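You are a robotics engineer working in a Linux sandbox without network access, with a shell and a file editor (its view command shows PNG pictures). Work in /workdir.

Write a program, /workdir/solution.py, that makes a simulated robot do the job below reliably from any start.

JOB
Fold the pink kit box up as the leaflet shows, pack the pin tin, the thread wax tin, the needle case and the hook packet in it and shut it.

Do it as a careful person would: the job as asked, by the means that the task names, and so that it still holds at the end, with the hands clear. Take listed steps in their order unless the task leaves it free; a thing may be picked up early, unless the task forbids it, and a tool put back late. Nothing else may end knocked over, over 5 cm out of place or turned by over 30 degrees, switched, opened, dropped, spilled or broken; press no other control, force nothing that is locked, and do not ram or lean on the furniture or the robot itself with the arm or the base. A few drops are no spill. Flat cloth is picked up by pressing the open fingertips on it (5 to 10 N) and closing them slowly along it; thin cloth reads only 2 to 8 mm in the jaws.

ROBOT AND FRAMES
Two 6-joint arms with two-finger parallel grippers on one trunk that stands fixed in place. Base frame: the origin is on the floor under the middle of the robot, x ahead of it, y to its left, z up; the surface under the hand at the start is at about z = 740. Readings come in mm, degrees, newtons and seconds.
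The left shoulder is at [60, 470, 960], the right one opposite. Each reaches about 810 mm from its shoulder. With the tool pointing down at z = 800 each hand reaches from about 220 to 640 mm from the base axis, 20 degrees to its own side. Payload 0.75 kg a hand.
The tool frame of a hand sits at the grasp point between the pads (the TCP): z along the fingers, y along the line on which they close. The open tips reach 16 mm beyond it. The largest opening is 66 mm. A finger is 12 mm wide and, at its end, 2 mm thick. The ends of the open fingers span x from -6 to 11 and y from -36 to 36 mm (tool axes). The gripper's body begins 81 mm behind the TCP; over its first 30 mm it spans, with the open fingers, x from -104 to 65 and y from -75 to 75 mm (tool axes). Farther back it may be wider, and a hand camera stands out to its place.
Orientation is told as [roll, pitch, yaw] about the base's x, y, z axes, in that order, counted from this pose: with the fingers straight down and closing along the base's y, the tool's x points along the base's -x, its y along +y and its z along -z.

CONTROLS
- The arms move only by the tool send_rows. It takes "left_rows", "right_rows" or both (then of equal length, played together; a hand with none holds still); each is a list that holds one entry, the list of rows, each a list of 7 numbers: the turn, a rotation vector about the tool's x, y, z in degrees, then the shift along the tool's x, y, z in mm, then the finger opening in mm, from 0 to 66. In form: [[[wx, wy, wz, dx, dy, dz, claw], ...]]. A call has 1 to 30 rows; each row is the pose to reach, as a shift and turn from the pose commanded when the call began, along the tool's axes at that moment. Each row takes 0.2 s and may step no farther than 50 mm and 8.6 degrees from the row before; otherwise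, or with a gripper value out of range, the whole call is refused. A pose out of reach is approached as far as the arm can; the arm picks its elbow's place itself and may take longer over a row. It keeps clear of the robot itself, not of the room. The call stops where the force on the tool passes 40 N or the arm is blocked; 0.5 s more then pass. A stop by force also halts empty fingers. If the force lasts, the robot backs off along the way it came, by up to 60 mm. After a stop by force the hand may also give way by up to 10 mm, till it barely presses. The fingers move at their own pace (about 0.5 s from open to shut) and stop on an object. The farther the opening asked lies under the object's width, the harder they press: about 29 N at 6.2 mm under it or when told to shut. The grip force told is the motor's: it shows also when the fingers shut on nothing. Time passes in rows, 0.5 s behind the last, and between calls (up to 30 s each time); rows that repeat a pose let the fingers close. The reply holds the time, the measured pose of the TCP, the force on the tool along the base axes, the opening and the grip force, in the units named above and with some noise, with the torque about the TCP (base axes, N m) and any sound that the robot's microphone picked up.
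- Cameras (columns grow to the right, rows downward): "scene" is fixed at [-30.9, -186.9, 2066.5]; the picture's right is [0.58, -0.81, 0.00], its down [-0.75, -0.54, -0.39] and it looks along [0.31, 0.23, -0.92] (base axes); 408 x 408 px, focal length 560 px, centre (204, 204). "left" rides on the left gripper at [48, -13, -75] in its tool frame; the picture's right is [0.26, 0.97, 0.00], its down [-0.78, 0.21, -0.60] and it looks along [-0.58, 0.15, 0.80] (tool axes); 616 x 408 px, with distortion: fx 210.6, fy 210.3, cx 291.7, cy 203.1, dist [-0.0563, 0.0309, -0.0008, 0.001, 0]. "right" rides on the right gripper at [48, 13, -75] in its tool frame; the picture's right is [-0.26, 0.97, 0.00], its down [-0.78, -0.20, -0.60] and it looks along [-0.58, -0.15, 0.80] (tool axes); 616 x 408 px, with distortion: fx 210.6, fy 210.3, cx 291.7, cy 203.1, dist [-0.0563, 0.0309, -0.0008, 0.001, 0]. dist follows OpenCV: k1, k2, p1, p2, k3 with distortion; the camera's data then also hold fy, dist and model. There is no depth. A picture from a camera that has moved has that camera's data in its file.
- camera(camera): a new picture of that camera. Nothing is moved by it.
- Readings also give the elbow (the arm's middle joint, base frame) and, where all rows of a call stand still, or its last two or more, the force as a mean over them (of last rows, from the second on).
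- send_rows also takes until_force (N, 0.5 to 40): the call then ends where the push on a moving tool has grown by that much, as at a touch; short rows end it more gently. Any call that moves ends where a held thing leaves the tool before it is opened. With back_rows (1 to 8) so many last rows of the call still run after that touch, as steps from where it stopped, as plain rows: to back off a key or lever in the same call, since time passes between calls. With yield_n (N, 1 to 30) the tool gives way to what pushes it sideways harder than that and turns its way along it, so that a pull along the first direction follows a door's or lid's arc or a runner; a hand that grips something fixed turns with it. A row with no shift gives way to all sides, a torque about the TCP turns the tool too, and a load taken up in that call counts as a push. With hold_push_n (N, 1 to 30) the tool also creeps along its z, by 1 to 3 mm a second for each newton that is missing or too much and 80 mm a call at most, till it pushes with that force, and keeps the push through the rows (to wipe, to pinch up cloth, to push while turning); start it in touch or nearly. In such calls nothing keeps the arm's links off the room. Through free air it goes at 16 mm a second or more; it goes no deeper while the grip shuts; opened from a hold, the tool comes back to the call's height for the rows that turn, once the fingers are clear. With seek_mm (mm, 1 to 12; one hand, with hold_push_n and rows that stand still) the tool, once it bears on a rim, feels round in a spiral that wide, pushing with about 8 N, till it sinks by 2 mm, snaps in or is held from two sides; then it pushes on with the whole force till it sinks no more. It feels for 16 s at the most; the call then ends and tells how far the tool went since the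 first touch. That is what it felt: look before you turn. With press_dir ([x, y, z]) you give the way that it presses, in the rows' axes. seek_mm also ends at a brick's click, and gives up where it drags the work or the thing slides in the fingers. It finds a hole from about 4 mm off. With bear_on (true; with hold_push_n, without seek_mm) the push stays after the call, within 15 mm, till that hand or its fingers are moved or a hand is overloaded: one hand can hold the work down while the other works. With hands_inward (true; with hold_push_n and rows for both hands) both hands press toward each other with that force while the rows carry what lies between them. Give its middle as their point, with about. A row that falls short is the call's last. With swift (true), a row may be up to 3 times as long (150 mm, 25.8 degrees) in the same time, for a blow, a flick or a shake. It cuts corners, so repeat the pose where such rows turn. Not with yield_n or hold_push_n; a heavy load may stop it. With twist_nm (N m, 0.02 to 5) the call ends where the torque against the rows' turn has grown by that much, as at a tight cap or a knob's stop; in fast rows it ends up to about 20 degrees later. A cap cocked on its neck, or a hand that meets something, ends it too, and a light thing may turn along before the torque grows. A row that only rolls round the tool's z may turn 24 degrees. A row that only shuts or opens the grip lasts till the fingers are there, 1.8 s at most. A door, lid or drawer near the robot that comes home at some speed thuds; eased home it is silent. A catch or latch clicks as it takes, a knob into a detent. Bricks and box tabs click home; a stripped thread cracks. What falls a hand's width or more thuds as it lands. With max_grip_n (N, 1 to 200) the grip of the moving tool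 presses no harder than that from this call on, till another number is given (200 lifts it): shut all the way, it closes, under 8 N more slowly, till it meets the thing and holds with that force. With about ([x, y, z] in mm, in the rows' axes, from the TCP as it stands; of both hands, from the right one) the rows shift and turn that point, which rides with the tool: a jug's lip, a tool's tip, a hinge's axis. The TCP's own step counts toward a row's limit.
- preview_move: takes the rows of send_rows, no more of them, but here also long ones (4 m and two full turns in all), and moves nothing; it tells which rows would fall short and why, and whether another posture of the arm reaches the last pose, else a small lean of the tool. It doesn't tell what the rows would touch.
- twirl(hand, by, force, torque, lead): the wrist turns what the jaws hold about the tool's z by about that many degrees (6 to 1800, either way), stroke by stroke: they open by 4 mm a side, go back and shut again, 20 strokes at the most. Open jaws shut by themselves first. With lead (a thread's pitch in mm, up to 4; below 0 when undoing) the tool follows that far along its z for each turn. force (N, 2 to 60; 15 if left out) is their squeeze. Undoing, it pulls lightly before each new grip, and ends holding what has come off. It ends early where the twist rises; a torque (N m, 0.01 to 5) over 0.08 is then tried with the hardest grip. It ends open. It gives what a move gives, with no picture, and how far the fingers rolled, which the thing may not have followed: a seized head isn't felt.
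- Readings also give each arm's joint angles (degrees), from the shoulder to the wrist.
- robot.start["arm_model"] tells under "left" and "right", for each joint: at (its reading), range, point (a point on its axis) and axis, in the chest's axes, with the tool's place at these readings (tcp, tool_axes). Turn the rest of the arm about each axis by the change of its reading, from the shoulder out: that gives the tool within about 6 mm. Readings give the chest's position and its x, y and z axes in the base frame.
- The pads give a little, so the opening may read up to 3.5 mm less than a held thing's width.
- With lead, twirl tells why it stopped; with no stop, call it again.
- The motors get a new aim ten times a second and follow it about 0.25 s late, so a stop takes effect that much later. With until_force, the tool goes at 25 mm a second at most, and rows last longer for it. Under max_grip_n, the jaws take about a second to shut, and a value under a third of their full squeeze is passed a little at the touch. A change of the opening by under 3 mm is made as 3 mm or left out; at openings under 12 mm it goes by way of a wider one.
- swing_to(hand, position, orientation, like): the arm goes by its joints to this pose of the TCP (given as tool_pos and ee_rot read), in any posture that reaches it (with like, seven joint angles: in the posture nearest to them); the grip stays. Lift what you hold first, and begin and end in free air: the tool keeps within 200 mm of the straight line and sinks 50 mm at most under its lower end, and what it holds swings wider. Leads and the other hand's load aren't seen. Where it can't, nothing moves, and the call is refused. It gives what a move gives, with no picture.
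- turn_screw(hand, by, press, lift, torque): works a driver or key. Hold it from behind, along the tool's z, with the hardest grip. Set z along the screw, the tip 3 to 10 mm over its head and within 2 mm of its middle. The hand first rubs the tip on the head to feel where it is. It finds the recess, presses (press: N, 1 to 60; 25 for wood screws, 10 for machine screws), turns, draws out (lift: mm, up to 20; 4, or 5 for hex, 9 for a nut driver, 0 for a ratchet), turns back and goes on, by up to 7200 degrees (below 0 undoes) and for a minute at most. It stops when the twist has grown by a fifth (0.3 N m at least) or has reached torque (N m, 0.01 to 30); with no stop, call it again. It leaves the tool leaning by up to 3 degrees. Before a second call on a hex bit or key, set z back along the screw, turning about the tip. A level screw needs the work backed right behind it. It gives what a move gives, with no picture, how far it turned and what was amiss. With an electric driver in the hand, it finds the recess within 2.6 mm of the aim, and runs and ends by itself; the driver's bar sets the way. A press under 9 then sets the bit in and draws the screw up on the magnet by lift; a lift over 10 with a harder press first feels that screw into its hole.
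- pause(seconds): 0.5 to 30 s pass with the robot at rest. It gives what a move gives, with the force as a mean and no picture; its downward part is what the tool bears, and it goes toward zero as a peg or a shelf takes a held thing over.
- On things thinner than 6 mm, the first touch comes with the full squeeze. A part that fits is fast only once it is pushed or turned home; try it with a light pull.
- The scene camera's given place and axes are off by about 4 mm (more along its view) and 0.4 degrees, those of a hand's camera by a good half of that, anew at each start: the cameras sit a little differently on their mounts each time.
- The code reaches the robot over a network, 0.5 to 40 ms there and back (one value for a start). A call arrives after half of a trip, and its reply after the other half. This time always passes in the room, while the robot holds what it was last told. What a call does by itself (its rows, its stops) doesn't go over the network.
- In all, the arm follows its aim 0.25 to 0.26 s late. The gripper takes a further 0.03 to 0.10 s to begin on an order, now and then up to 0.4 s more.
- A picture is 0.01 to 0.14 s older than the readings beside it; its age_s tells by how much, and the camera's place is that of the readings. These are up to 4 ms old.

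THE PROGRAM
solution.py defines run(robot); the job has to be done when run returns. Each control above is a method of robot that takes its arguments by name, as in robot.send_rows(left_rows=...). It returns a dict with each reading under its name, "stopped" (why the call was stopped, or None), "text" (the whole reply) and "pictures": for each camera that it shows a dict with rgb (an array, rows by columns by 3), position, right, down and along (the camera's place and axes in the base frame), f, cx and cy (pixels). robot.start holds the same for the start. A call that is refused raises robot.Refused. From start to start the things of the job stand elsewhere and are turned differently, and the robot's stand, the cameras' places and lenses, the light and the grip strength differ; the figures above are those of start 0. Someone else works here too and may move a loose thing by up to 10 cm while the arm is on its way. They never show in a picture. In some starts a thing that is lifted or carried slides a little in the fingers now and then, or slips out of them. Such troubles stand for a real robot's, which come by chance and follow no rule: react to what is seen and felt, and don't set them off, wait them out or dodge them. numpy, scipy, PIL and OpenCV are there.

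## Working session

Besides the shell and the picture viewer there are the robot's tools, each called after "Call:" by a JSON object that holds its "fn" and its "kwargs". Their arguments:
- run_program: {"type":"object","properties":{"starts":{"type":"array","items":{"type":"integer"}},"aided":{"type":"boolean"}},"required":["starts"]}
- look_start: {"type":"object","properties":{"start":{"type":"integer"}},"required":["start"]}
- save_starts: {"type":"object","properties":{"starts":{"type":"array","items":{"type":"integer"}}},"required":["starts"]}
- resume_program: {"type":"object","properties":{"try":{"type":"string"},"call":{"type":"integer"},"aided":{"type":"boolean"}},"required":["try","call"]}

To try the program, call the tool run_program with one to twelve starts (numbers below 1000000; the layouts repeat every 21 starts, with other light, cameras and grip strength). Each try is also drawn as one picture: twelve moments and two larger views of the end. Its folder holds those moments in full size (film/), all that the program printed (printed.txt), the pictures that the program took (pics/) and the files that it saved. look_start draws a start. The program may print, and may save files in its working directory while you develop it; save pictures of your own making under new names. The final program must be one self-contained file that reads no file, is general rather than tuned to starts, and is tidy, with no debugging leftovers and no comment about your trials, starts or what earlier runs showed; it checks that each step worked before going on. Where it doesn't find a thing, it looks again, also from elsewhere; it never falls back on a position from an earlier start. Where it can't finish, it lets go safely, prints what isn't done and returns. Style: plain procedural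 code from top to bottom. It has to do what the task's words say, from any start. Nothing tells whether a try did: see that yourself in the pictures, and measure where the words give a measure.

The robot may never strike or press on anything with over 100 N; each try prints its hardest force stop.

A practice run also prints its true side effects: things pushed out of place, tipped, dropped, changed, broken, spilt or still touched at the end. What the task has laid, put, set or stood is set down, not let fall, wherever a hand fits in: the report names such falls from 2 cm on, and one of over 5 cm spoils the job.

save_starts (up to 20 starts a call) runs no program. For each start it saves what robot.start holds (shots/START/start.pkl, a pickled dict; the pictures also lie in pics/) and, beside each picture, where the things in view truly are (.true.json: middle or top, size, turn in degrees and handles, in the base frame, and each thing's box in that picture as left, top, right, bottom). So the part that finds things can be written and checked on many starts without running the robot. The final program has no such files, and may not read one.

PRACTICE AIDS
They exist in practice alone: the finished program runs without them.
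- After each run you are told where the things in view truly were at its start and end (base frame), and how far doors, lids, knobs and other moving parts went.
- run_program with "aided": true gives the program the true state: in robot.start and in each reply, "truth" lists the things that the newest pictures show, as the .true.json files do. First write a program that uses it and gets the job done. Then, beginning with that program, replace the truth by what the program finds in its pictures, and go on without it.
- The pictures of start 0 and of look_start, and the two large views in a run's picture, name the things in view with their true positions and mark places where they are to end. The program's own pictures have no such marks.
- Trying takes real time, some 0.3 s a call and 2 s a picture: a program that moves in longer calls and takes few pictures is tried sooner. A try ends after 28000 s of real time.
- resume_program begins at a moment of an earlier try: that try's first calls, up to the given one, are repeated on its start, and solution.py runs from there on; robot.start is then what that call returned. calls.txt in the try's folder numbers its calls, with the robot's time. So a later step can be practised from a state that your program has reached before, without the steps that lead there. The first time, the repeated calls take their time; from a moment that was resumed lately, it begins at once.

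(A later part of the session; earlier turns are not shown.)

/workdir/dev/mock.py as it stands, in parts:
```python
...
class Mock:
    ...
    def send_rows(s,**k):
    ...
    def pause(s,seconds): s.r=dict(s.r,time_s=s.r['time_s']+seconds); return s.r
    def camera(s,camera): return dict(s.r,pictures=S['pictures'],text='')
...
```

View /tmp/m.png

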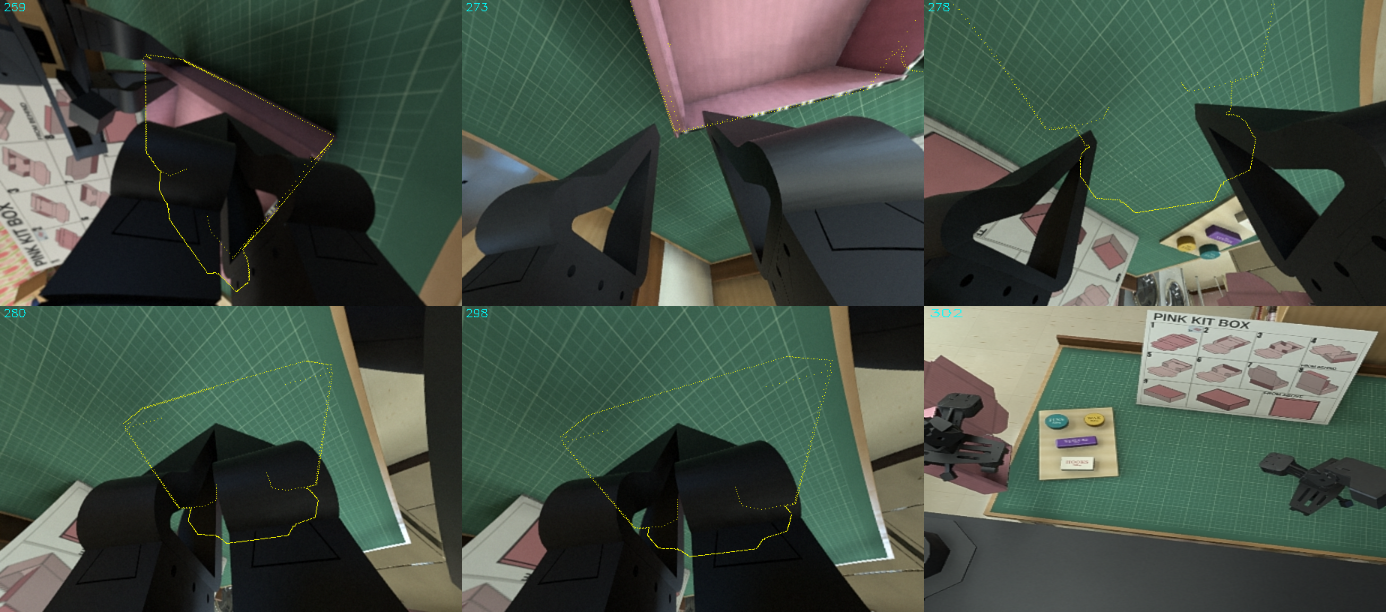

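```bash
cd /workdir && cat > solution.py <<'EOF'
import cv2, numpy as np
def run(robot):
    def shot(tag):
        for c in ("left", "right"):
            r = robot.camera(camera=c); cv2.imwrite(f"x_{tag}_{c}.png", r["pictures"][c]["rgb"][..., ::-1])
        t = {t["name"]: t for t in r["truth"]}
        b = t.get("pink kit box", {})
        print(tag, b.get("centre"), b.get("tilt"), r["left_tool_pos"], r["left_gripper_width"], [t.get("pink kit box " + n, {}).get("now") for n in ("wall top", "inner wall")])
    shot("a")
    robot.send_rows(left_rows=[[[0, 0, 0, 0, 0, -10 * k, 0] for k in (1, 2, 3, 4)]])
    shot("b")
    robot.send_rows(left_rows=[[[0, 0, 0, 0, 0, 0, 20]] * 3])
    shot("c")
EOF
grep -n "share" src/b_vision.py; sed -n '/^def fit_view/,/^def adopt/p;/^def best_fit/,/^$/p' src/b_vision.py | head -90
```

```text
83:Fit = namedtuple("Fit", "mean cov base worth share")
351:    found = fit.share > 0.75 and fit.worth > 100
353:    say("find_box", view["camera"], found, fit.base, [(round(f.worth), round(f.share, 2)) for f in fits[5::6]], len(view["edges"][0]), est_line(), "TRUE", truth_line())
434:    points = np.vstack([rim * share for share in np.linspace(1, 0.2, 5)])
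def fit_view(view, prior=None, cov=None):
    """The estimate, or a guess in its place, as one view would change it."""
    prior, information = state["mean"] if prior is None else prior, np.linalg.inv(state["cov"] if cov is None else cov)
    x = prior.copy()
    for scale in (16, 10, 6, 4, 2.5, 1.5, 1, 1):
        residual, J, counts = edge_residuals(view, x, 3 * scale + 6)
        weight = counts / (1 + (residual / scale) ** 2) ** 2 / (10 * scale ** 2)
        H = information + J.T @ (J * weight[:, None])
        x -= np.linalg.solve(H, J.T @ (weight * residual) + information @ (x - prior))
    matched = counts[abs(residual) < 1.5]
    return Fit(x, np.linalg.inv(H), state["base"], matched.sum(), ((matched == 1).sum() + 40) / (len(view["edges"][0]) + 40))


def other_guesses():
    """The estimate with a crease that was just worked at other angles, or with the box shifted."""
    mean, cov = state["mean"], state["cov"]
    spread = np.sqrt(np.diag(cov))
    for i in SLOT["creases"][spread[SLOT["creases"]] > 4]:
        yield from ((np.where(np.arange(STATE_SIZE) == i, bend, mean), cov) for bend in (2, 30, 60, 90) if abs(bend - mean[i]) > 12)
    wide = cov.copy()
    wide[PLACE, PLACE] += [64, 64, 9]
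    yield mean, wide
    for i in PLACE:
        yield from ((mean + shift * wide[i] / np.sqrt(wide[i, i]), wide) for shift in (-2, 2))


def best_fit(view):
def best_fit(view):
    """The fit of the estimate to a view, unless another guess explains clearly more."""
    """The fit of the estimate to a view, unless another guess explains clearly more."""
    fit = fit_view(view)
    fit = fit_view(view)
    for guess in other_guesses():
    for guess in other_guesses():
        if fit.worth > 0.92 * len(view["edges"][0]) + FLUTE_WORTH * len(view["flutes"]) - 10:
        if fit.worth > 0.92 * len(view["edges"][0]) + FLUTE_WORTH * len(view["flutes"]) - 10:
            break
            break
        rival = fit_view(view, *guess)
        rival = fit_view(view, *guess)
        if rival.worth > 1.04 * fit.worth + 12:
        if rival.worth > 1.04 * fit.worth + 12:
            fit = rival
            fit = rival
    return fit
    return fit



def adopt(fit):
```

Call:
{"fn": "resume_program", "kwargs": {"try": "099_start2116", "call": 272, "aided": true}}

```text
start 2116: the program crashed; ended at 533 s after 2 calls; force stops 0; side effects: kitbox roll is still touched; picture: runs/100_start2116/film.png
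truly, at the start (base frame, mm): pink kit box middle [392.0, -114.0, 741.0], turned 10.0 degrees; pin tin middle [516.0, 343.0, 757.0], turned -76.0 degrees; pink kit box inside top [392.0, -112.0, 743.0], turned 10.0 degrees; thread wax tin middle [536.0, 265.0, 757.0], turned -76.0 degrees; needle case middle [453.0, 285.0, 757.0], turned -72.0 degrees; hook packet middle [383.0, 267.0, 757.0], turned -81.0 degrees; pink kit box left lid wing middle [251.0, 54.0, 741.0], turned to 0.0 degrees (shut 90.0, open 0.0); pink kit box left back ear middle [257.0, -41.0, 741.0], turned to 0.0 degrees (shut 90.0, open 0.0); pink kit box back wall middle [376.0, -19.0, 741.0], turned to -0.0 degrees (shut 90.0, open 0.0); pink kit box lid middle [360.0, 70.0, 741.0], turned to 0.0 degrees (shut 90.0, open 0.0); pink kit box left side middle [274.0, -134.0, 741.0], turned to 0.0 degrees (shut 90.0, open 0.0); pink kit box lid flap middle [345.0, 155.0, 741.0], turned to 0.0 degrees (shut 90.0, open 0.0); pink kit box right lid wing middle [468.0, 92.0, 741.0], turned to 0.0 degrees (shut 90.0, open 0.0); notions board middle [458.0, 287.0, 744.0], turned -76.0 degrees; pink kit box right back ear middle [495.0, 1.0, 741.0], turned to 0.0 degrees (shut 90.0, open 0.0); pink kit box left front ear middle [291.0, -230.0, 741.0], turned to -0.0 degrees (shut 90.0, open 0.0)
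truly, at the end (base frame, mm): pink kit box middle [352.0, -112.0, 766.0], turned -27.0 degrees; pin tin middle [516.0, 343.0, 757.0], turned -76.0 degrees; pink kit box inside top [353.0, -111.0, 768.0], turned -27.0 degrees; thread wax tin middle [536.0, 265.0, 757.0], turned -76.0 degrees; needle case middle [453.0, 285.0, 757.0], turned -72.0 degrees; hook packet middle [383.0, 267.0, 757.0], turned -81.0 degrees; pink kit box wall top middle [326.0, -172.0, 820.0], turned to 78.4 degrees (shut 90.0, open 0.0); pink kit box inner wall middle [325.0, -169.0, 797.0], turned to 100.6 degrees (shut 90.0, open 0.0); pink kit box front wall middle [322.0, -175.0, 796.0], turned to 89.5 degrees (shut 90.0, open 0.0); pink kit box right side middle [440.0, -154.0, 784.0], turned to 90.9 degrees (shut 90.0, open 0.0); pink kit box left side middle [269.0, -68.0, 797.0], turned to 91.4 degrees (shut 90.0, open 0.0); pink kit box left back ear middle [324.0, -17.0, 789.0], turned to 85.3 degrees (shut 90.0, open 0.0); pink kit box right back ear middle [448.0, -78.0, 780.0], turned to 81.4 degrees (shut 90.0, open 0.0); pink kit box back wall middle [394.0, -27.0, 759.0], turned to 0.2 degrees (shut 90.0, open 0.0); pink kit box lid middle [435.0, 54.0, 754.0], turned to 0.3 degrees (shut 90.0, open 0.0); pink kit box left lid wing middle [338.0, 106.0, 761.0], turned to 0.3 degrees (shut 90.0, open 0.0)
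truly, parts that move: pink kit box left lid wing turns from 90 (shut) to 0 (open) degrees: 0 at the start, 0 to 0.3 on the way, 0.3 at the end; pink kit box left back ear turns from 90 (shut) to 0 (open) degrees: 0 at the start, -11.2 to 147.5 on the way, 85.3 at the end; pink kit box back wall turns from 90 (shut) to 0 (open) degrees: -0 at the start, -1.2 to 2.4 on the way, 0.2 at the end; pink kit box lid turns from 90 (shut) to 0 (open) degrees: 0 at the start, -0.1 to 0.9 on the way, 0.3 at the end; pink kit box left side turns from 90 (shut) to 0 (open) degrees: 0 at the start, 0 to 139.9 on the way, 91.4 at the end; pink kit box lid flap turns from 90 (shut) to 0 (open) degrees: 0 at the start, 0 to 0.1 on the way, 0.1 at the end; pink kit box right lid wing turns from 90 (shut) to 0 (open) degrees: 0 at the start, 0 to 0.1 on the way, 0.1 at the end; pink kit box right back ear turns from 90 (shut) to 0 (open) degrees: 0 at the start, -7.3 to 141 on the way, 81.4 at the end
Traceback (most recent call last):
  File "solution.py", line 9, in run
    shot("a")
    ~~~~^^^^^
  File "solution.py", line 8, in shot
    print(tag, b.get("centre"), b.get("tilt"), r["left_tool_pos"], r["left_gripper_width"], [t.get("pink kit box " + n, {}).get("now") for n in ("wall top", "inner wall")])
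                                               ~^^^^^^^^^^^^^^^^^
KeyError: 'left_tool_pos'
```

```bash
cd /workdir && sed -i 's/, r\["left_tool_pos"\], r\["left_gripper_width"\]//' solution.py && cd runs/100_start2116 && python3 -c "
import cv2,numpy as np
a=cv2.imread('x_a_left.png');b=cv2.imread('x_a_right.png')
cv2.imwrite('/tmp/m.png',np.hstack([cv2.resize(a[40:280,140:460],(640,480),interpolation=cv2.INTER_CUBIC),cv2.resize(b,(724,480))]))"
```

```text
(no output)
```

View /tmp/m.png

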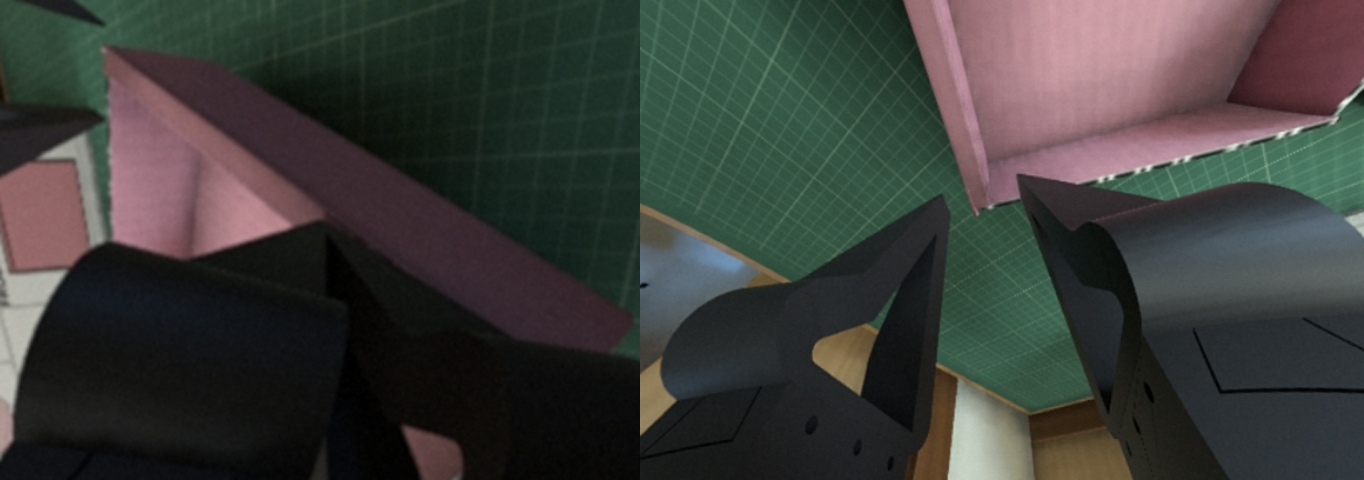

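Call:
{"fn": "resume_program", "kwargs": {"try": "099_start2116", "call": 272, "aided": true}}

```text
start 2116: the program ran to its end; ended at 536 s after 8 calls; force stops 0; side effects: kitbox roll is still touched; picture: runs/101_start2116/film.png
truly, at the start (base frame, mm): pink kit box middle [392.0, -114.0, 741.0], turned 10.0 degrees; pin tin middle [516.0, 343.0, 757.0], turned -76.0 degrees; pink kit box inside top [392.0, -112.0, 743.0], turned 10.0 degrees; thread wax tin middle [536.0, 265.0, 757.0], turned -76.0 degrees; needle case middle [453.0, 285.0, 757.0], turned -72.0 degrees; hook packet middle [383.0, 267.0, 757.0], turned -81.0 degrees; pink kit box left lid wing middle [251.0, 54.0, 741.0], turned to 0.0 degrees (shut 90.0, open 0.0); pink kit box left back ear middle [257.0, -41.0, 741.0], turned to 0.0 degrees (shut 90.0, open 0.0); pink kit box back wall middle [376.0, -19.0, 741.0], turned to -0.0 degrees (shut 90.0, open 0.0); pink kit box lid middle [360.0, 70.0, 741.0], turned to 0.0 degrees (shut 90.0, open 0.0); pink kit box left side middle [274.0, -134.0, 741.0], turned to 0.0 degrees (shut 90.0, open 0.0); pink kit box lid flap middle [345.0, 155.0, 741.0], turned to 0.0 degrees (shut 90.0, open 0.0); pink kit box right lid wing middle [468.0, 92.0, 741.0], turned to 0.0 degrees (shut 90.0, open 0.0); notions board middle [458.0, 287.0, 744.0], turned -76.0 degrees; pink kit box right back ear middle [495.0, 1.0, 741.0], turned to 0.0 degrees (shut 90.0, open 0.0); pink kit box left front ear middle [291.0, -230.0, 741.0], turned to -0.0 degrees (shut 90.0, open 0.0)
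truly, at the end (base frame, mm): pink kit box middle [317.0, -101.0, 785.0], turned -28.0 degrees; pin tin middle [516.0, 343.0, 757.0], turned -76.0 degrees; pink kit box inside top [318.0, -99.0, 786.0], turned -28.0 degrees; thread wax tin middle [536.0, 265.0, 757.0], turned -76.0 degrees; needle case middle [453.0, 285.0, 757.0], turned -72.0 degrees; hook packet middle [383.0, 267.0, 757.0], turned -81.0 degrees; pink kit box wall top middle [295.0, -159.0, 841.0], turned to 78.4 degrees (shut 90.0, open 0.0); pink kit box inner wall middle [292.0, -157.0, 818.0], turned to 100.6 degrees (shut 90.0, open 0.0); pink kit box front wall middle [289.0, -163.0, 817.0], turned to 89.5 degrees (shut 90.0, open 0.0); pink kit box right side middle [406.0, -144.0, 795.0], turned to 90.9 degrees (shut 90.0, open 0.0); pink kit box left side middle [237.0, -55.0, 821.0], turned to 91.4 degrees (shut 90.0, open 0.0); pink kit box left back ear middle [292.0, -5.0, 808.0], turned to 85.3 degrees (shut 90.0, open 0.0); pink kit box right back ear middle [414.0, -67.0, 790.0], turned to 81.4 degrees (shut 90.0, open 0.0); pink kit box back wall middle [360.0, -16.0, 773.0], turned to 0.4 degrees (shut 90.0, open 0.0); pink kit box right lid wing middle [498.0, 17.0, 749.0], turned to 0.1 degrees (shut 90.0, open 0.0); pink kit box lid middle [400.0, 65.0, 764.0], turned to 0.5 degrees (shut 90.0, open 0.0)
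truly, parts that move: pink kit box left lid wing turns from 90 (shut) to 0 (open) degrees: 0 at the start, 0 to 0.3 on the way, 0.3 at the end; pink kit box left back ear turns from 90 (shut) to 0 (open) degrees: 0 at the start, 0 to 85.3 on the way, 85.3 at the end; pink kit box back wall turns from 90 (shut) to 0 (open) degrees: -0 at the start, -0 to 0.4 on the way, 0.4 at the end; pink kit box lid turns from 90 (shut) to 0 (open) degrees: 0 at the start, 0 to 0.5 on the way, 0.5 at the end; pink kit box left side turns from 90 (shut) to 0 (open) degrees: 0 at the start, 0 to 91.4 on the way, 91.4 at the end; pink kit box lid flap turns from 90 (shut) to 0 (open) degrees: 0 at the start, 0 to 0 on the way, 0 at the end; pink kit box right lid wing turns from 90 (shut) to 0 (open) degrees: 0 at the start, 0 to 0.1 on the way, 0.1 at the end; pink kit box right back ear turns from 90 (shut) to 0 (open) degrees: 0 at the start, 0 to 81.4 on the way, 81.4 at the end
a [352.0, -112.0, 766.0] 6 [78.4, 100.6]
b [323.0, -105.0, 790.0] 11 [78.4, 100.6]
c [317.0, -101.0, 785.0] 10 [78.4, 100.6]
```

```bash
cd /workdir && cat > solution.py <<'EOF'
import cv2, numpy as np
def run(robot):
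    def shot(tag, r):
        t = {t["name"]: t for t in r["truth"]}
        b = t.get("pink kit box", {})
        print(tag, b.get("centre"), b.get("tilt"), r["left_tool_pos"], r["left_contact_force"], r["right_gripper_width"], r["right_grip_force"], [t.get("pink kit box " + n, {}).get("now") for n in ("wall top", "inner wall")], r["stopped"])
    shot("0", robot.pause(seconds=0.5))
    for k in range(6):
        shot("b", robot.send_rows(left_rows=[[[0, 0, 0, 0, 0, -10, 0]]]))
    shot("c", robot.send_rows(right_rows=[[[0, 0, 0, 0, 0, 0, 30]] * 3]))
    shot("d", robot.send_rows(right_rows=[[[0, 0, 0, 0, 0, -15 * k, 30] for k in (1, 2, 3, 4)]]))
    shot("b", robot.send_rows(left_rows=[[[0, 0, 0, 0, 0, -30, 0]]]))
EOF
```

```text
(no output)
```

Call:
{"fn": "resume_program", "kwargs": {"try": "099_start2116", "call": 268, "aided": true}}

```text
start 2116: the program ran to its end; ended at 536 s after 10 calls; force stops 0; side effects: none; picture: runs/102_start2116/film.png
truly, at the start (base frame, mm): pink kit box middle [392.0, -114.0, 741.0], turned 10.0 degrees; pin tin middle [516.0, 343.0, 757.0], turned -76.0 degrees; pink kit box inside top [392.0, -112.0, 743.0], turned 10.0 degrees; thread wax tin middle [536.0, 265.0, 757.0], turned -76.0 degrees; needle case middle [453.0, 285.0, 757.0], turned -72.0 degrees; hook packet middle [383.0, 267.0, 757.0], turned -81.0 degrees; pink kit box left lid wing middle [251.0, 54.0, 741.0], turned to 0.0 degrees (shut 90.0, open 0.0); pink kit box left back ear middle [257.0, -41.0, 741.0], turned to 0.0 degrees (shut 90.0, open 0.0); pink kit box back wall middle [376.0, -19.0, 741.0], turned to -0.0 degrees (shut 90.0, open 0.0); pink kit box lid middle [360.0, 70.0, 741.0], turned to 0.0 degrees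 (shut 90.0, open 0.0); pink kit box left side middle [274.0, -134.0, 741.0], turned to 0.0 degrees (shut 90.0, open 0.0); pink kit box lid flap middle [345.0, 155.0, 741.0], turned to 0.0 degrees (shut 90.0, open 0.0); pink kit box right lid wing middle [468.0, 92.0, 741.0], turned to 0.0 degrees (shut 90.0, open 0.0); notions board middle [458.0, 287.0, 744.0], turned -76.0 degrees; pink kit box right back ear middle [495.0, 1.0, 741.0], turned to 0.0 degrees (shut 90.0, open 0.0); pink kit box left front ear middle [291.0, -230.0, 741.0], turned to -0.0 degrees (shut 90.0, open 0.0)
truly, at the end (base frame, mm): pink kit box middle [378.0, -122.0, 742.0], turned -27.0 degrees; pin tin middle [516.0, 343.0, 757.0], turned -76.0 degrees; pink kit box inside top [379.0, -120.0, 743.0], turned -27.0 degrees; thread wax tin middle [536.0, 265.0, 757.0], turned -76.0 degrees; needle case middle [453.0, 285.0, 757.0], turned -72.0 degrees; hook packet middle [383.0, 267.0, 757.0], turned -81.0 degrees; pink kit box right front ear middle [407.0, -213.0, 765.0], turned to 89.6 degrees (shut 90.0, open 0.0); pink kit box wall top middle [347.0, -183.0, 790.0], turned to 77.8 degrees (shut 90.0, open 0.0); pink kit box inner wall middle [349.0, -180.0, 767.0], turned to 101.1 degrees (shut 90.0, open 0.0); pink kit box front wall middle [346.0, -186.0, 766.0], turned to 89.5 degrees (shut 90.0, open 0.0); pink kit box right side middle [464.0, -165.0, 766.0], turned to 90.9 degrees (shut 90.0, open 0.0); pink kit box left side middle [292.0, -79.0, 766.0], turned to 91.4 degrees (shut 90.0, open 0.0); pink kit box right back ear middle [473.0, -89.0, 765.0], turned to 81.4 degrees (shut 90.0, open 0.0); pink kit box left back ear middle [348.0, -28.0, 765.0], turned to 85.2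 degrees (shut 90.0, open 0.0); pink kit box back wall middle [421.0, -36.0, 742.0], turned to -0.0 degrees (shut 90.0, open 0.0); pink kit box left lid wing middle [365.0, 97.0, 742.0], turned to 0.3 degrees (shut 90.0, open 0.0)
truly, parts that move: pink kit box left lid wing turns from 90 (shut) to 0 (open) degrees: 0 at the start, 0 to 0.3 on the way, 0.3 at the end; pink kit box left back ear turns from 90 (shut) to 0 (open) degrees: 0 at the start, -11.2 to 147.5 on the way, 85.2 at the end; pink kit box back wall turns from 90 (shut) to 0 (open) degrees: -0 at the start, -1.2 to 2.4 on the way, -0 at the end; pink kit box lid turns from 90 (shut) to 0 (open) degrees: 0 at the start, -0.1 to 0.9 on the way, 0 at the end; pink kit box left side turns from 90 (shut) to 0 (open) degrees: 0 at the start, 0 to 139.9 on the way, 91.4 at the end; pink kit box lid flap turns from 90 (shut) to 0 (open) degrees: 0 at the start, 0 to 0.1 on the way, 0.1 at the end; pink kit box right lid wing turns from 90 (shut) to 0 (open) degrees: 0 at the start, 0 to 0.1 on the way, 0.1 at the end; pink kit box right back ear turns from 90 (shut) to 0 (open) degrees: 0 at the start, -7.3 to 141 on the way, 81.4 at the end
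0 [384.0, -124.0, 742.0] 0 [323.0, -148.3, 798.1] [2.0, 0.9, 6.2] 9.0 7.3 [79.8, 100.6] None
b [383.0, -123.0, 741.0] 0 [321.8, -144.9, 798.1] [11.0, -26.8, 0.7] 9.0 7.6 [79.7, 100.7] None
b [379.0, -118.0, 742.0] 0 [317.6, -139.3, 798.3] [12.2, -29.7, -2.4] 9.4 7.6 [79.7, 100.7] None
b [375.0, -114.0, 742.0] 0 [312.7, -134.4, 798.6] [12.3, -30.1, -5.1] 9.8 9.2 [79.7, 100.7] None
b [378.0, -121.0, 742.0] 0 [301.1, -130.7, 799.7] [9.0, -23.6, -6.1] 9.4 7.6 [79.7, 100.7] None
b [378.0, -122.0, 742.0] 0 [300.9, -125.1, 801.1] [11.8, -24.9, -8.8] 9.0 7.5 [79.7, 100.7] None
b [378.0, -122.0, 742.0] 0 [300.9, -118.3, 805.3] [14.2, -24.5, -12.9] 9.0 7.2 [79.7, 100.7] None
c [378.0, -122.0, 742.0] 0 [300.5, -117.9, 805.7] [14.8, -23.7, -11.8] 30.0 0.1 [77.8, 101.1] None
d [378.0, -122.0, 742.0] 0 [300.3, -117.8, 805.9] [13.5, -20.9, -12.5] 30.0 0.1 [77.8, 101.1] None
b [378.0, -122.0, 742.0] 0 [266.2, -119.8, 836.9] [3.4, -20.6, -4.7] 30.0 0.0 [77.8, 101.1] None
```

```bash
cd /workdir && sed -n 78,300p src/b_vision.py
```

```text
    return {name: np.arange(end - n, end) for (name, n), end in zip(sizes.items(), ends)}, ends[-1]


SLOT, STATE_SIZE = state_slots()
PLACE = SLOT["box"][[0, 1, 5]]
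Fit = namedtuple("Fit", "mean cov base worth share")
FLUTE_WORTH = 5
PLAY = vec(0.3, 0.15, 0.2, 0.3, 0.3, 0.35)


def begin_estimate(start):
    spread = np.zeros(STATE_SIZE)
    spread[SLOT["box"]] = [30, 30, 0.1, 0.03, 0.03, 8]
    spread[SLOT["creases"]] = 0.1
    spread[SLOT["scene"]] = [4, 4, 7, 0.4, 0.4, 0.4]
    for hand in HANDS:
        spread[SLOT[hand, "offset"]] = [1.5, 1.5, 1.5, 3, 3, 3]
        spread[SLOT[hand, "play"]] = PLAY
        spread[SLOT[hand, "mount"]] = [2, 2, 3.5, 0.3, 0.3, 0.3]
        spread[SLOT[hand, "sag"]] = 0.7
        p, R = read_pose(start, hand)
        o, C = camera_given(start["pictures"][hand])
        state["mount", hand] = (o - p) @ R, R.T @ C
    state["mean"], state["cov"], state["base"] = np.zeros(STATE_SIZE), np.diag(spread ** 2), "floor"
    state["things"], state["packed"], state["fallen"] = {}, set(), set()


def read_pose(reply, hand):
    R = Rotation.from_euler("xyz", reply[hand + "_ee_rot"], degrees=True).as_matrix()
    return np.array(reply[hand + "_tool_pos"], float), R @ np.diag([-1.0, 1.0, -1.0])


def reset(slots, mean, spread):
    """Forget what is known of some entries of the estimate."""
    state["cov"][slots, :] = state["cov"][:, slots] = 0
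    state["mean"][slots], state["cov"][slots, slots] = mean, np.square(spread)


def loosen(slots, spread):
    state["cov"][slots, slots] += np.square(spread)


def joint_error(hand, q, x):
    """True minus read joint angles."""
    error = x[SLOT[hand, "offset"]] + x[SLOT[hand, "play"]]
    error[1:3] += x[SLOT[hand, "sag"]] * (np.sin(np.radians([q[1] + 11, q[1] + q[2]])) - 0.8)
    return error


def true_from_read(hand, p, R, x=None):
    q = inverse(hand, p, R)
    return forward(hand, q + joint_error(hand, q, state["mean"] if x is None else x))


def box_pose(x=None):
    box = (state["mean"] if x is None else x)[SLOT["box"]]
    return box[:3] + UP * TABLE, turn([box[3], box[4], 0]) @ rot_z(box[5])


def box_place():
    return state["mean"][PLACE]


def angle(name):
    return state["mean"][SLOT["creases"][INDEX[name]]]


def creases(changed=()):
    """All crease angles, some of them changed."""
    angles = state["mean"][SLOT["creases"]].copy()
    for name, value in dict(changed).items():
        angles[INDEX[name]] = value
    return angles


def camera_pose(view, x=None):
    """Where the camera of a view truly was."""
    x = state["mean"] if x is None else x
    if view["camera"] == "scene":
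        (o, C), error = camera_given(view["picture"]), x[SLOT["scene"]]
        return o + error[:3], turn(error[3:]) @ C
    hand = view["camera"]
    (p, R), (o, C), error = true_from_read(hand, *view["read"], x), state["mount", hand], x[SLOT[hand, "mount"]]
    return p + R @ (o + error[:3]), R @ turn(error[3:]) @ C


def camera_in_box(view, x):
    (o, C), (b, B) = camera_pose(view, x), box_pose(x)
    return (o - b) @ B, B.T @ C


def camera_jacobian(view, x):
    """How the camera's place and axes in the box frame change with the estimate."""
    camera = view["camera"]
    own = [SLOT["scene"]] if camera == "scene" else [SLOT[camera, part] for part in ("offset", "mount", "sag")]
    o, C = camera_in_box(view, x)
    J = np.zeros((6, STATE_SIZE))
    for i in np.concatenate([SLOT["box"], *own]):
        o1, C1 = camera_in_box(view, x + 0.01 * (np.arange(STATE_SIZE) == i))
        W = C1 @ C.T
        J[:, i] = np.r_[o1 - o, W[2, 1], W[0, 2], W[1, 0]] / 0.01
    if camera != "scene":
        J[:, SLOT[camera, "play"]] = J[:, SLOT[camera, "offset"]]
    return J


def model_edges(frames, o, C, f, cut):
    """The box's outline, or the middles of its cut edges, as a camera sees them:
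    panels, points in the box frame, image points and outward normals."""
    R, t = frames[0][EDGE_PANEL], frames[1][EDGE_PANEL]
    eye = np.einsum("nij,ni->nj", R, o - t) - EDGE_POINT
    rim_seen = eye[:, 0] * EDGE_TANGENT[:, 1] - eye[:, 1] * EDGE_TANGENT[:, 0] > 0
    flat = EDGE_POINT + np.outer(np.sign(eye[:, 2]) * np.where(rim_seen, -1, 1), UP * CARD / 2 * (not cut))
    points = np.einsum("nij,nj->ni", R, flat) + t
    seen, tangent = (points - o) @ C, np.einsum("nij,nj->ni", R, EDGE_TANGENT) @ C
    image = seen[:, :2] / np.maximum(seen[:, 2:], 1)
    along = tangent[:, :2] - image * tangent[:, 2:]
    normals = along[:, ::-1] * [-1, 1] * np.sign(eye[:, 2:]) / (np.linalg.norm(along, axis=1, keepdims=True) + 1e-9)
    k = np.nonzero((seen[:, 2] > 20) & (abs(image) < 2.2).all(1) & (rim_seen & CUT_EDGE | (not cut)))[0]
    depth = cast(frames, o, np.c_[image[k] + normals[k] * 1.5 / f * (not cut), np.ones(len(k))] @ C.T)
    k = k[depth > seen[k, 2] - 4 if cut else np.isinf(depth)]
    return EDGE_PANEL[k], points[k], image[k], normals[k]


def edge_residuals(view, x, reach):
    """Match the view's edges and flutes to the model: residuals (pixels), their Jacobian, and what each counts."""
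    frames, (o, C), f = panel_frames(x[SLOT["creases"]]), camera_in_box(view, x), view["picture"]["f"]
    matches = [(np.zeros(0, int), np.zeros((0, 3)), np.zeros((0, 2)), np.zeros((0, 2)), np.zeros((0, 2)), np.zeros(0))]
    for cut, (seen, facing) in enumerate((view["edges"], (view["flutes"], 0 * view["flutes"]))):
        panel, points, image, normals = model_edges(frames, o, C, f, cut)
        if len(panel) and len(seen):
            gap, j = cKDTree(np.c_[image * f, normals * reach * (not cut)]).query(np.c_[seen * f, facing * reach])
            matches.append((panel[j], points[j], image[j], normals[j] / (1 + cut), seen, (gap < reach) * FLUTE_WORTH ** cut))
    panel, points, image, normals, seen, counts = map(np.concatenate, zip(*matches))
    gradient = np.c_[normals, -(normals * image).sum(1)] @ C.T * f / ((points - o) @ C[:, 2:])
    J = np.c_[-gradient, np.cross(gradient, points - o)] @ camera_jacobian(view, x)
    for i in range(1, len(NAMES)):
        _, crease, way, _ = PANELS[NAMES[i]]
        axis, pivot = frames[0][i] @ vec(way[1], -way[0], 0), frames[0][i] @ vec(*crease, 0) + frames[1][i]
        moved = MOVED_BY[panel, i] - MOVED_BY[INDEX[state["base"]], i]
        J[:, SLOT["creases"][i]] = np.radians(np.cross(points - pivot, gradient) @ axis) * moved
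    return ((image - seen) * normals).sum(1) * f, J, counts


def fit_view(view, prior=None, cov=None):
    """The estimate, or a guess in its place, as one view would change it."""
    prior, information = state["mean"] if prior is None else prior, np.linalg.inv(state["cov"] if cov is None else cov)
    x = prior.copy()
    for scale in (16, 10, 6, 4, 2.5, 1.5, 1, 1):
        residual, J, counts = edge_residuals(view, x, 3 * scale + 6)
        weight = counts / (1 + (residual / scale) ** 2) ** 2 / (10 * scale ** 2)
        H = information + J.T @ (J * weight[:, None])
        x -= np.linalg.solve(H, J.T @ (weight * residual) + information @ (x - prior))
    matched = counts[abs(residual) < 1.5]
    return Fit(x, np.linalg.inv(H), state["base"], matched.sum(), ((matched == 1).sum() + 40) / (len(view["edges"][0]) + 40))


def other_guesses():
    """The estimate with a crease that was just worked at other angles, or with the box shifted."""
    mean, cov = state["mean"], state["cov"]
    spread = np.sqrt(np.diag(cov))
    for i in SLOT["creases"][spread[SLOT["creases"]] > 4]:
        yield from ((np.where(np.arange(STATE_SIZE) == i, bend, mean), cov) for bend in (2, 30, 60, 90) if abs(bend - mean[i]) > 12)
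    wide = cov.copy()
    wide[PLACE, PLACE] += [64, 64, 9]
    yield mean, wide
    for i in PLACE:
        yield from ((mean + shift * wide[i] / np.sqrt(wide[i, i]), wide) for shift in (-2, 2))


def best_fit(view):
    """The fit of the estimate to a view, unless another guess explains clearly more."""
    fit = fit_view(view)
    for guess in other_guesses():
        if fit.worth > 0.92 * len(view["edges"][0]) + FLUTE_WORTH * len(view["flutes"]) - 10:
            break
        rival = fit_view(view, *guess)
        if rival.worth > 1.04 * fit.worth + 12:
            fit = rival
    return fit


def adopt(fit):
    state["mean"], state["cov"], state["base"] = fit[:3]


def fit_fingers(hand, picture, claw):
    """Learn where a hand's camera sits from the outline of the fingertips; tells whether they were made out."""
    image = colours(picture)[0]
    dark = robot_parts(image)
    edge, edge_normal = find_edges(picture, image.mean(2), 5, ~dark, dark)
    corners = np.array([(-9.7, 2.2, -6), (-2, 0, 16), (7.5, 0, 16), (7.5, 3.2, 16), (12.1, 12.2, -6)]) + [0, claw / 2, 0]
    lines = [(s, corners[i] * [1, s, 1], corners[i + 1] * [1, s, 1]) for s in (-1, 1) for i in (0, 1, 3)]
    points = np.vstack([np.linspace(a, b, 24)[2:-2] for _, a, b in lines])
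    tangents = np.repeat([s * (b - a) for s, a, b in lines], 20, 0)
    (o, C), slots, f = state["mount", hand], SLOT[hand, "mount"], picture["f"]
    prior, information, x = state["mean"], np.linalg.inv(state["cov"]), state["mean"].copy()
    for scale in (8, 5, 3, 2, 1, 1):
        eye, axes = o + x[slots[:3]], turn(x[slots[3:]]) @ C
        seen, tangent = (points - eye) @ axes, tangents @ axes
        image = seen[:, :2] / seen[:, 2:]
        normals = (tangent[:, :2] - image * tangent[:, 2:])[:, ::-1] * [-1, 1]
        normals /= np.linalg.norm(normals, axis=1, keepdims=True)
        gap, j = cKDTree(np.c_[edge * f, edge_normal * 25]).query(np.c_[image * f, normals * 25])
        residual = ((image - edge[j]) * normals).sum(1) * f
        gradient = np.c_[normals, -(normals * image).sum(1)] @ axes.T * f / seen[:, 2:]
        J = np.zeros((len(points), STATE_SIZE))
        J[:, slots] = np.c_[-gradient, np.radians(np.cross(gradient, points - eye))]
        weight = (gap < 3 * scale + 3) / (1 + (residual / scale) ** 2) ** 2 / (3 * scale ** 2)
        H = information + J.T @ (J * weight[:, None])
        x -= np.linalg.solve(H, J.T @ (weight * residual) + information @ (x - prior))
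    found = ((gap < 5) & (abs(residual) < 1)).reshape(6, -1).mean(1).min() > 0.4
    if found:
        state["mean"], state["cov"] = x, np.linalg.inv(H)
    return found


def make_view(camera, picture, reply):
    layers = colours(picture)
    return {"camera": camera, "picture": picture, "colours": layers,
            "edges": find_edges(picture, layers[0][..., 0], 5, *card_and_mat(*layers)), "flutes": find_flutes(picture, *layers),
            "read": None if camera == "scene" else read_pose(reply, camera)}
```

```bash
cd /workdir && sed -n 1,62p src/b_vision.py; sed -n '/^def cast/,/^$/p' src/a_head.py; sed -n 80,94p src/dbg.py | cut -c1-260; sed -n '/^def find_box/,/^def box_is_near/p' src/b_vision.py | head -50
```

```text
# ---------------------------------------------------------------- pictures

def camera_given(picture):
    axes = np.stack([picture["right"], picture["down"], picture["along"]], 1)
    return np.array(picture["position"], float), Rotation.from_matrix(axes).as_matrix()


def lens(picture):
    K = np.array([[picture["f"], 0, picture["cx"] - 0.5], [0, picture.get("fy", picture["f"]), picture["cy"] - 0.5],
                  [0, 0, 1]])
    return K, np.array(picture.get("dist", np.zeros(5)), float)


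def undistort(picture, pixels):
    """Pixels as points of the ideal image plane, one unit before the camera."""
    if len(pixels) == 0:
        return np.zeros((0, 2))
    pixels = np.array(pixels, float).reshape(-1, 1, 2)
    return cv2.undistortPointsIter(pixels, *lens(picture), None, None, (3, 15, 1e-4)).reshape(-1, 2)


def colours(picture):
    """The smoothed picture and its log ratios red/green and blue/green, balanced on the cutting mat."""
    image = cv2.GaussianBlur(picture["rgb"].astype(np.float32), (0, 0), 0.9) + 2
    red, blue = np.log(image[..., 0] / image[..., 1]), np.log(image[..., 2] / image[..., 1])
    mat = (red < -0.25) & (red > -0.65) & (blue < -0.1) & (blue > -0.45) & (image[..., 1] > 50)
    if mat.sum() > 1500:
        red, blue = red - np.median(red[mat]) - 0.44, blue - np.median(blue[mat]) - 0.23
    return image, red, blue


def card_and_mat(image, red, blue):
    card = (red > 0.14) & (red < 0.6) & (blue > -0.12) & (blue < 0.13) & (image[..., 0] > 70)
    return card, (red < -0.17) & (blue < -0.08) & (image[..., 1] > 35)


def find_edges(picture, layer, least, bright, dark):
    """Edges of a layer between two masks, on the ideal image plane, with normals toward the dark side."""
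    gx, gy = (cv2.Sobel(layer, cv2.CV_32F, *d) / 8 for d in ((1, 0), (0, 1)))
    strength = np.hypot(gx, gy)
    rows, cols = (i + 4 for i in np.nonzero(strength[4:-4, 4:-4] > least))
    pixels, peak = np.stack([cols, rows], 1).astype(float), strength[rows, cols]
    normals = -np.stack([gx[rows, cols], gy[rows, cols]], 1) / peak[:, None]

    def beside(values, step, order=0):
        return map_coordinates(values, (pixels + step * normals).T[::-1], order=order, mode="nearest")

    before, after = beside(strength, -1, 1), beside(strength, 1, 1)
    keep = (peak > before) & (peak >= after) & beside(bright, -2.5) & beside(dark, 2.5)
    shift = 0.5 * (before - after) / np.minimum(before - 2 * peak + after, -1e-6)
    pixels, normals = (pixels + shift[:, None] * normals)[keep], normals[keep]
    points = undistort(picture, pixels)
    along = undistort(picture, pixels + normals[:, ::-1] * [-1, 1]) - points
    return points, along[:, ::-1] * [1, -1] / np.linalg.norm(along, axis=1, keepdims=True)


def find_flutes(picture, image, red, blue):
    """The pale flutes that show in the card's cut edges, on the ideal image plane."""
    green, card = image[..., 1], card_and_mat(image, red, blue)[0].astype(np.uint8)
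    peaks = (green == cv2.dilate(green, np.ones((3, 3)))) & (cv2.morphologyEx(green, cv2.MORPH_OPEN, np.ones((11, 11))) < 0.8 * green)
    pale = (abs(red) < 0.11) & (blue > -0.3) & (blue < 0.06) & (green > 70)
def cast(frames, origin, rays):
    """How far along each ray it first meets the card (inf where it does not)."""
    depth = np.full(len(rays), np.inf)
    for i, (R, t) in enumerate(zip(*frames)):
        o, d = (origin - t) @ R, rays @ R
        for face in (-CARD / 2, CARD / 2):
            k = (face - o[2]) / np.where(abs(d[:, 2]) < 1e-9, 1e-9, d[:, 2])
            hit = (panel_at(o[0] + k * d[:, 0], o[1] + k * d[:, 1]) == i) & (k > 0)
            depth = np.where(hit, np.minimum(depth, k), depth)
    return depth

        w = LASTVIEW[0]; pic = dict(w["picture"]); pic["rgb"] = cv2.imencode(".png", pic["rgb"])[1]
        pickle.dump((pre, camera, pic, w["read"], dict(TRUTH), STEP[0]), open(f"v_{CALLS[0]:03d}.pkl", "wb"))
    overlay(v, str(CALLS[0]))
    say(f"[{CALLS[0]}] look {camera} {v['fit'].share:.2f}/{len(v['edges'][0])} EST {est_line()}  TRUE {truth_line()}")
    if CHEAT[0]: cheat()
    return v
STEP = [0]
def checkpoint(name, attempt=0):
    tag = f"{STEP[0]:02d}" + (f"_{attempt}" if attempt else "") + "x" * (DEPTH[0] > 1) if " " in name else name
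    pickle.dump(({k: tuple(v) if isinstance(v, Pose) else v for k, v in state.items() if k != "robot"}, CALLS[0]), open(f"cp_{tag}.pkl", "wb")); say(f"CP {tag} call {CALLS[0]} t={state['reply']['time_s']:.0f}")
def restore(robot, blob):
    import base64, zlib
    st, CALLS[0] = pickle.loads(zlib.decompress(base64.b64decode(blob))); state.clear(); state["base"] = "floor"; state["things"] = {}; state["clicks"] = 2; state.update({"failed": [], "chosen": None, "pressed": set(), "packed": set(), "fallen": set(), "inset"
    for h in HANDS: state["hold", h] = Pose(*state["hold", h]) if state.get(("hold", h)) else None
_carry_out = carry_out
def find_box(view, yaws):
    """Search a whole view for the box, which may lie on its floor or its lid once the back wall is folded;
    tells whether a place was found that explains the card's edges."""
    before, fits = Fit(state["mean"].copy(), state["cov"].copy(), state["base"], 0, 0), []
    for state["base"] in ("floor", "back") if state["clicks"] else ("floor",):
        places = []
        for place in box_candidates(view, yaws)[:5]:
            box_is_near(place, 12)
            places.append(fit_view(view))
        box_is_near(max(places, key=lambda fit: fit.worth).mean[PLACE], 8)
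        fits += [*places, best_fit(view)]
    fit = max(fits, key=lambda fit: fit.worth)
    found = fit.share > 0.75 and fit.worth > 100
    adopt(fit if found else before)
    say("find_box", view["camera"], found, fit.base, [(round(f.worth), round(f.share, 2)) for f in fits[5::6]], len(view["edges"][0]), est_line(), "TRUE", truth_line())
    return found


# ---------------------------------------------------------------- the notions
# Each is known by its colour and outline; its place is the middle of its foot and its turn.

Thing = namedtuple("Thing", "length width height red blue brightness")
BOARD = "notions board"
THINGS = {
    BOARD: Thing(240, 160, 8, (-0.06, 0.16), (-0.42, -0.19), 70),
    "pin tin": Thing(50, 50, 18, (-2, -0.36), (-0.12, 0.2), 50),
    "thread wax tin": Thing(44, 44, 18, (-0.08, 0.26), (-2, -0.56), 60),
    "needle case": Thing(85, 28, 18, (0.02, 0.7), (0.2, 2), 25),
    "hook packet": Thing(65, 40, 18, (-0.1, 0.17), (-0.19, 0.1), 125)}
NOTIONS = list(THINGS)[1:]


def footprint(name, yaw):
    length, width = THINGS[name][:2]
    if length == width:
        return np.array([(rot_z(deg) @ vec(length / 2, 0, 0))[:2] for deg in range(0, 360, 10)])
    return np.array([(1, 1), (-1, 1), (-1, -1), (1, -1)]) * [length / 2, width / 2] @ rot_z(yaw)[:2, :2].T


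def lies_within(point, centre, yaw, length, width):
    return (abs((point - centre) @ rot_z(yaw))[:2] < [length / 2, width / 2]).all()


def support_at(point):
    """The height of what a thing stands on."""
    if lies_within(point, box_pose()[0], box_place()[2], 193, 143):
        return TABLE + CARD
    on_board = BOARD in state["things"] and lies_within(point, *state["things"][BOARD], *THINGS[BOARD][:2])
    return TABLE + THINGS[BOARD].height * on_board
```

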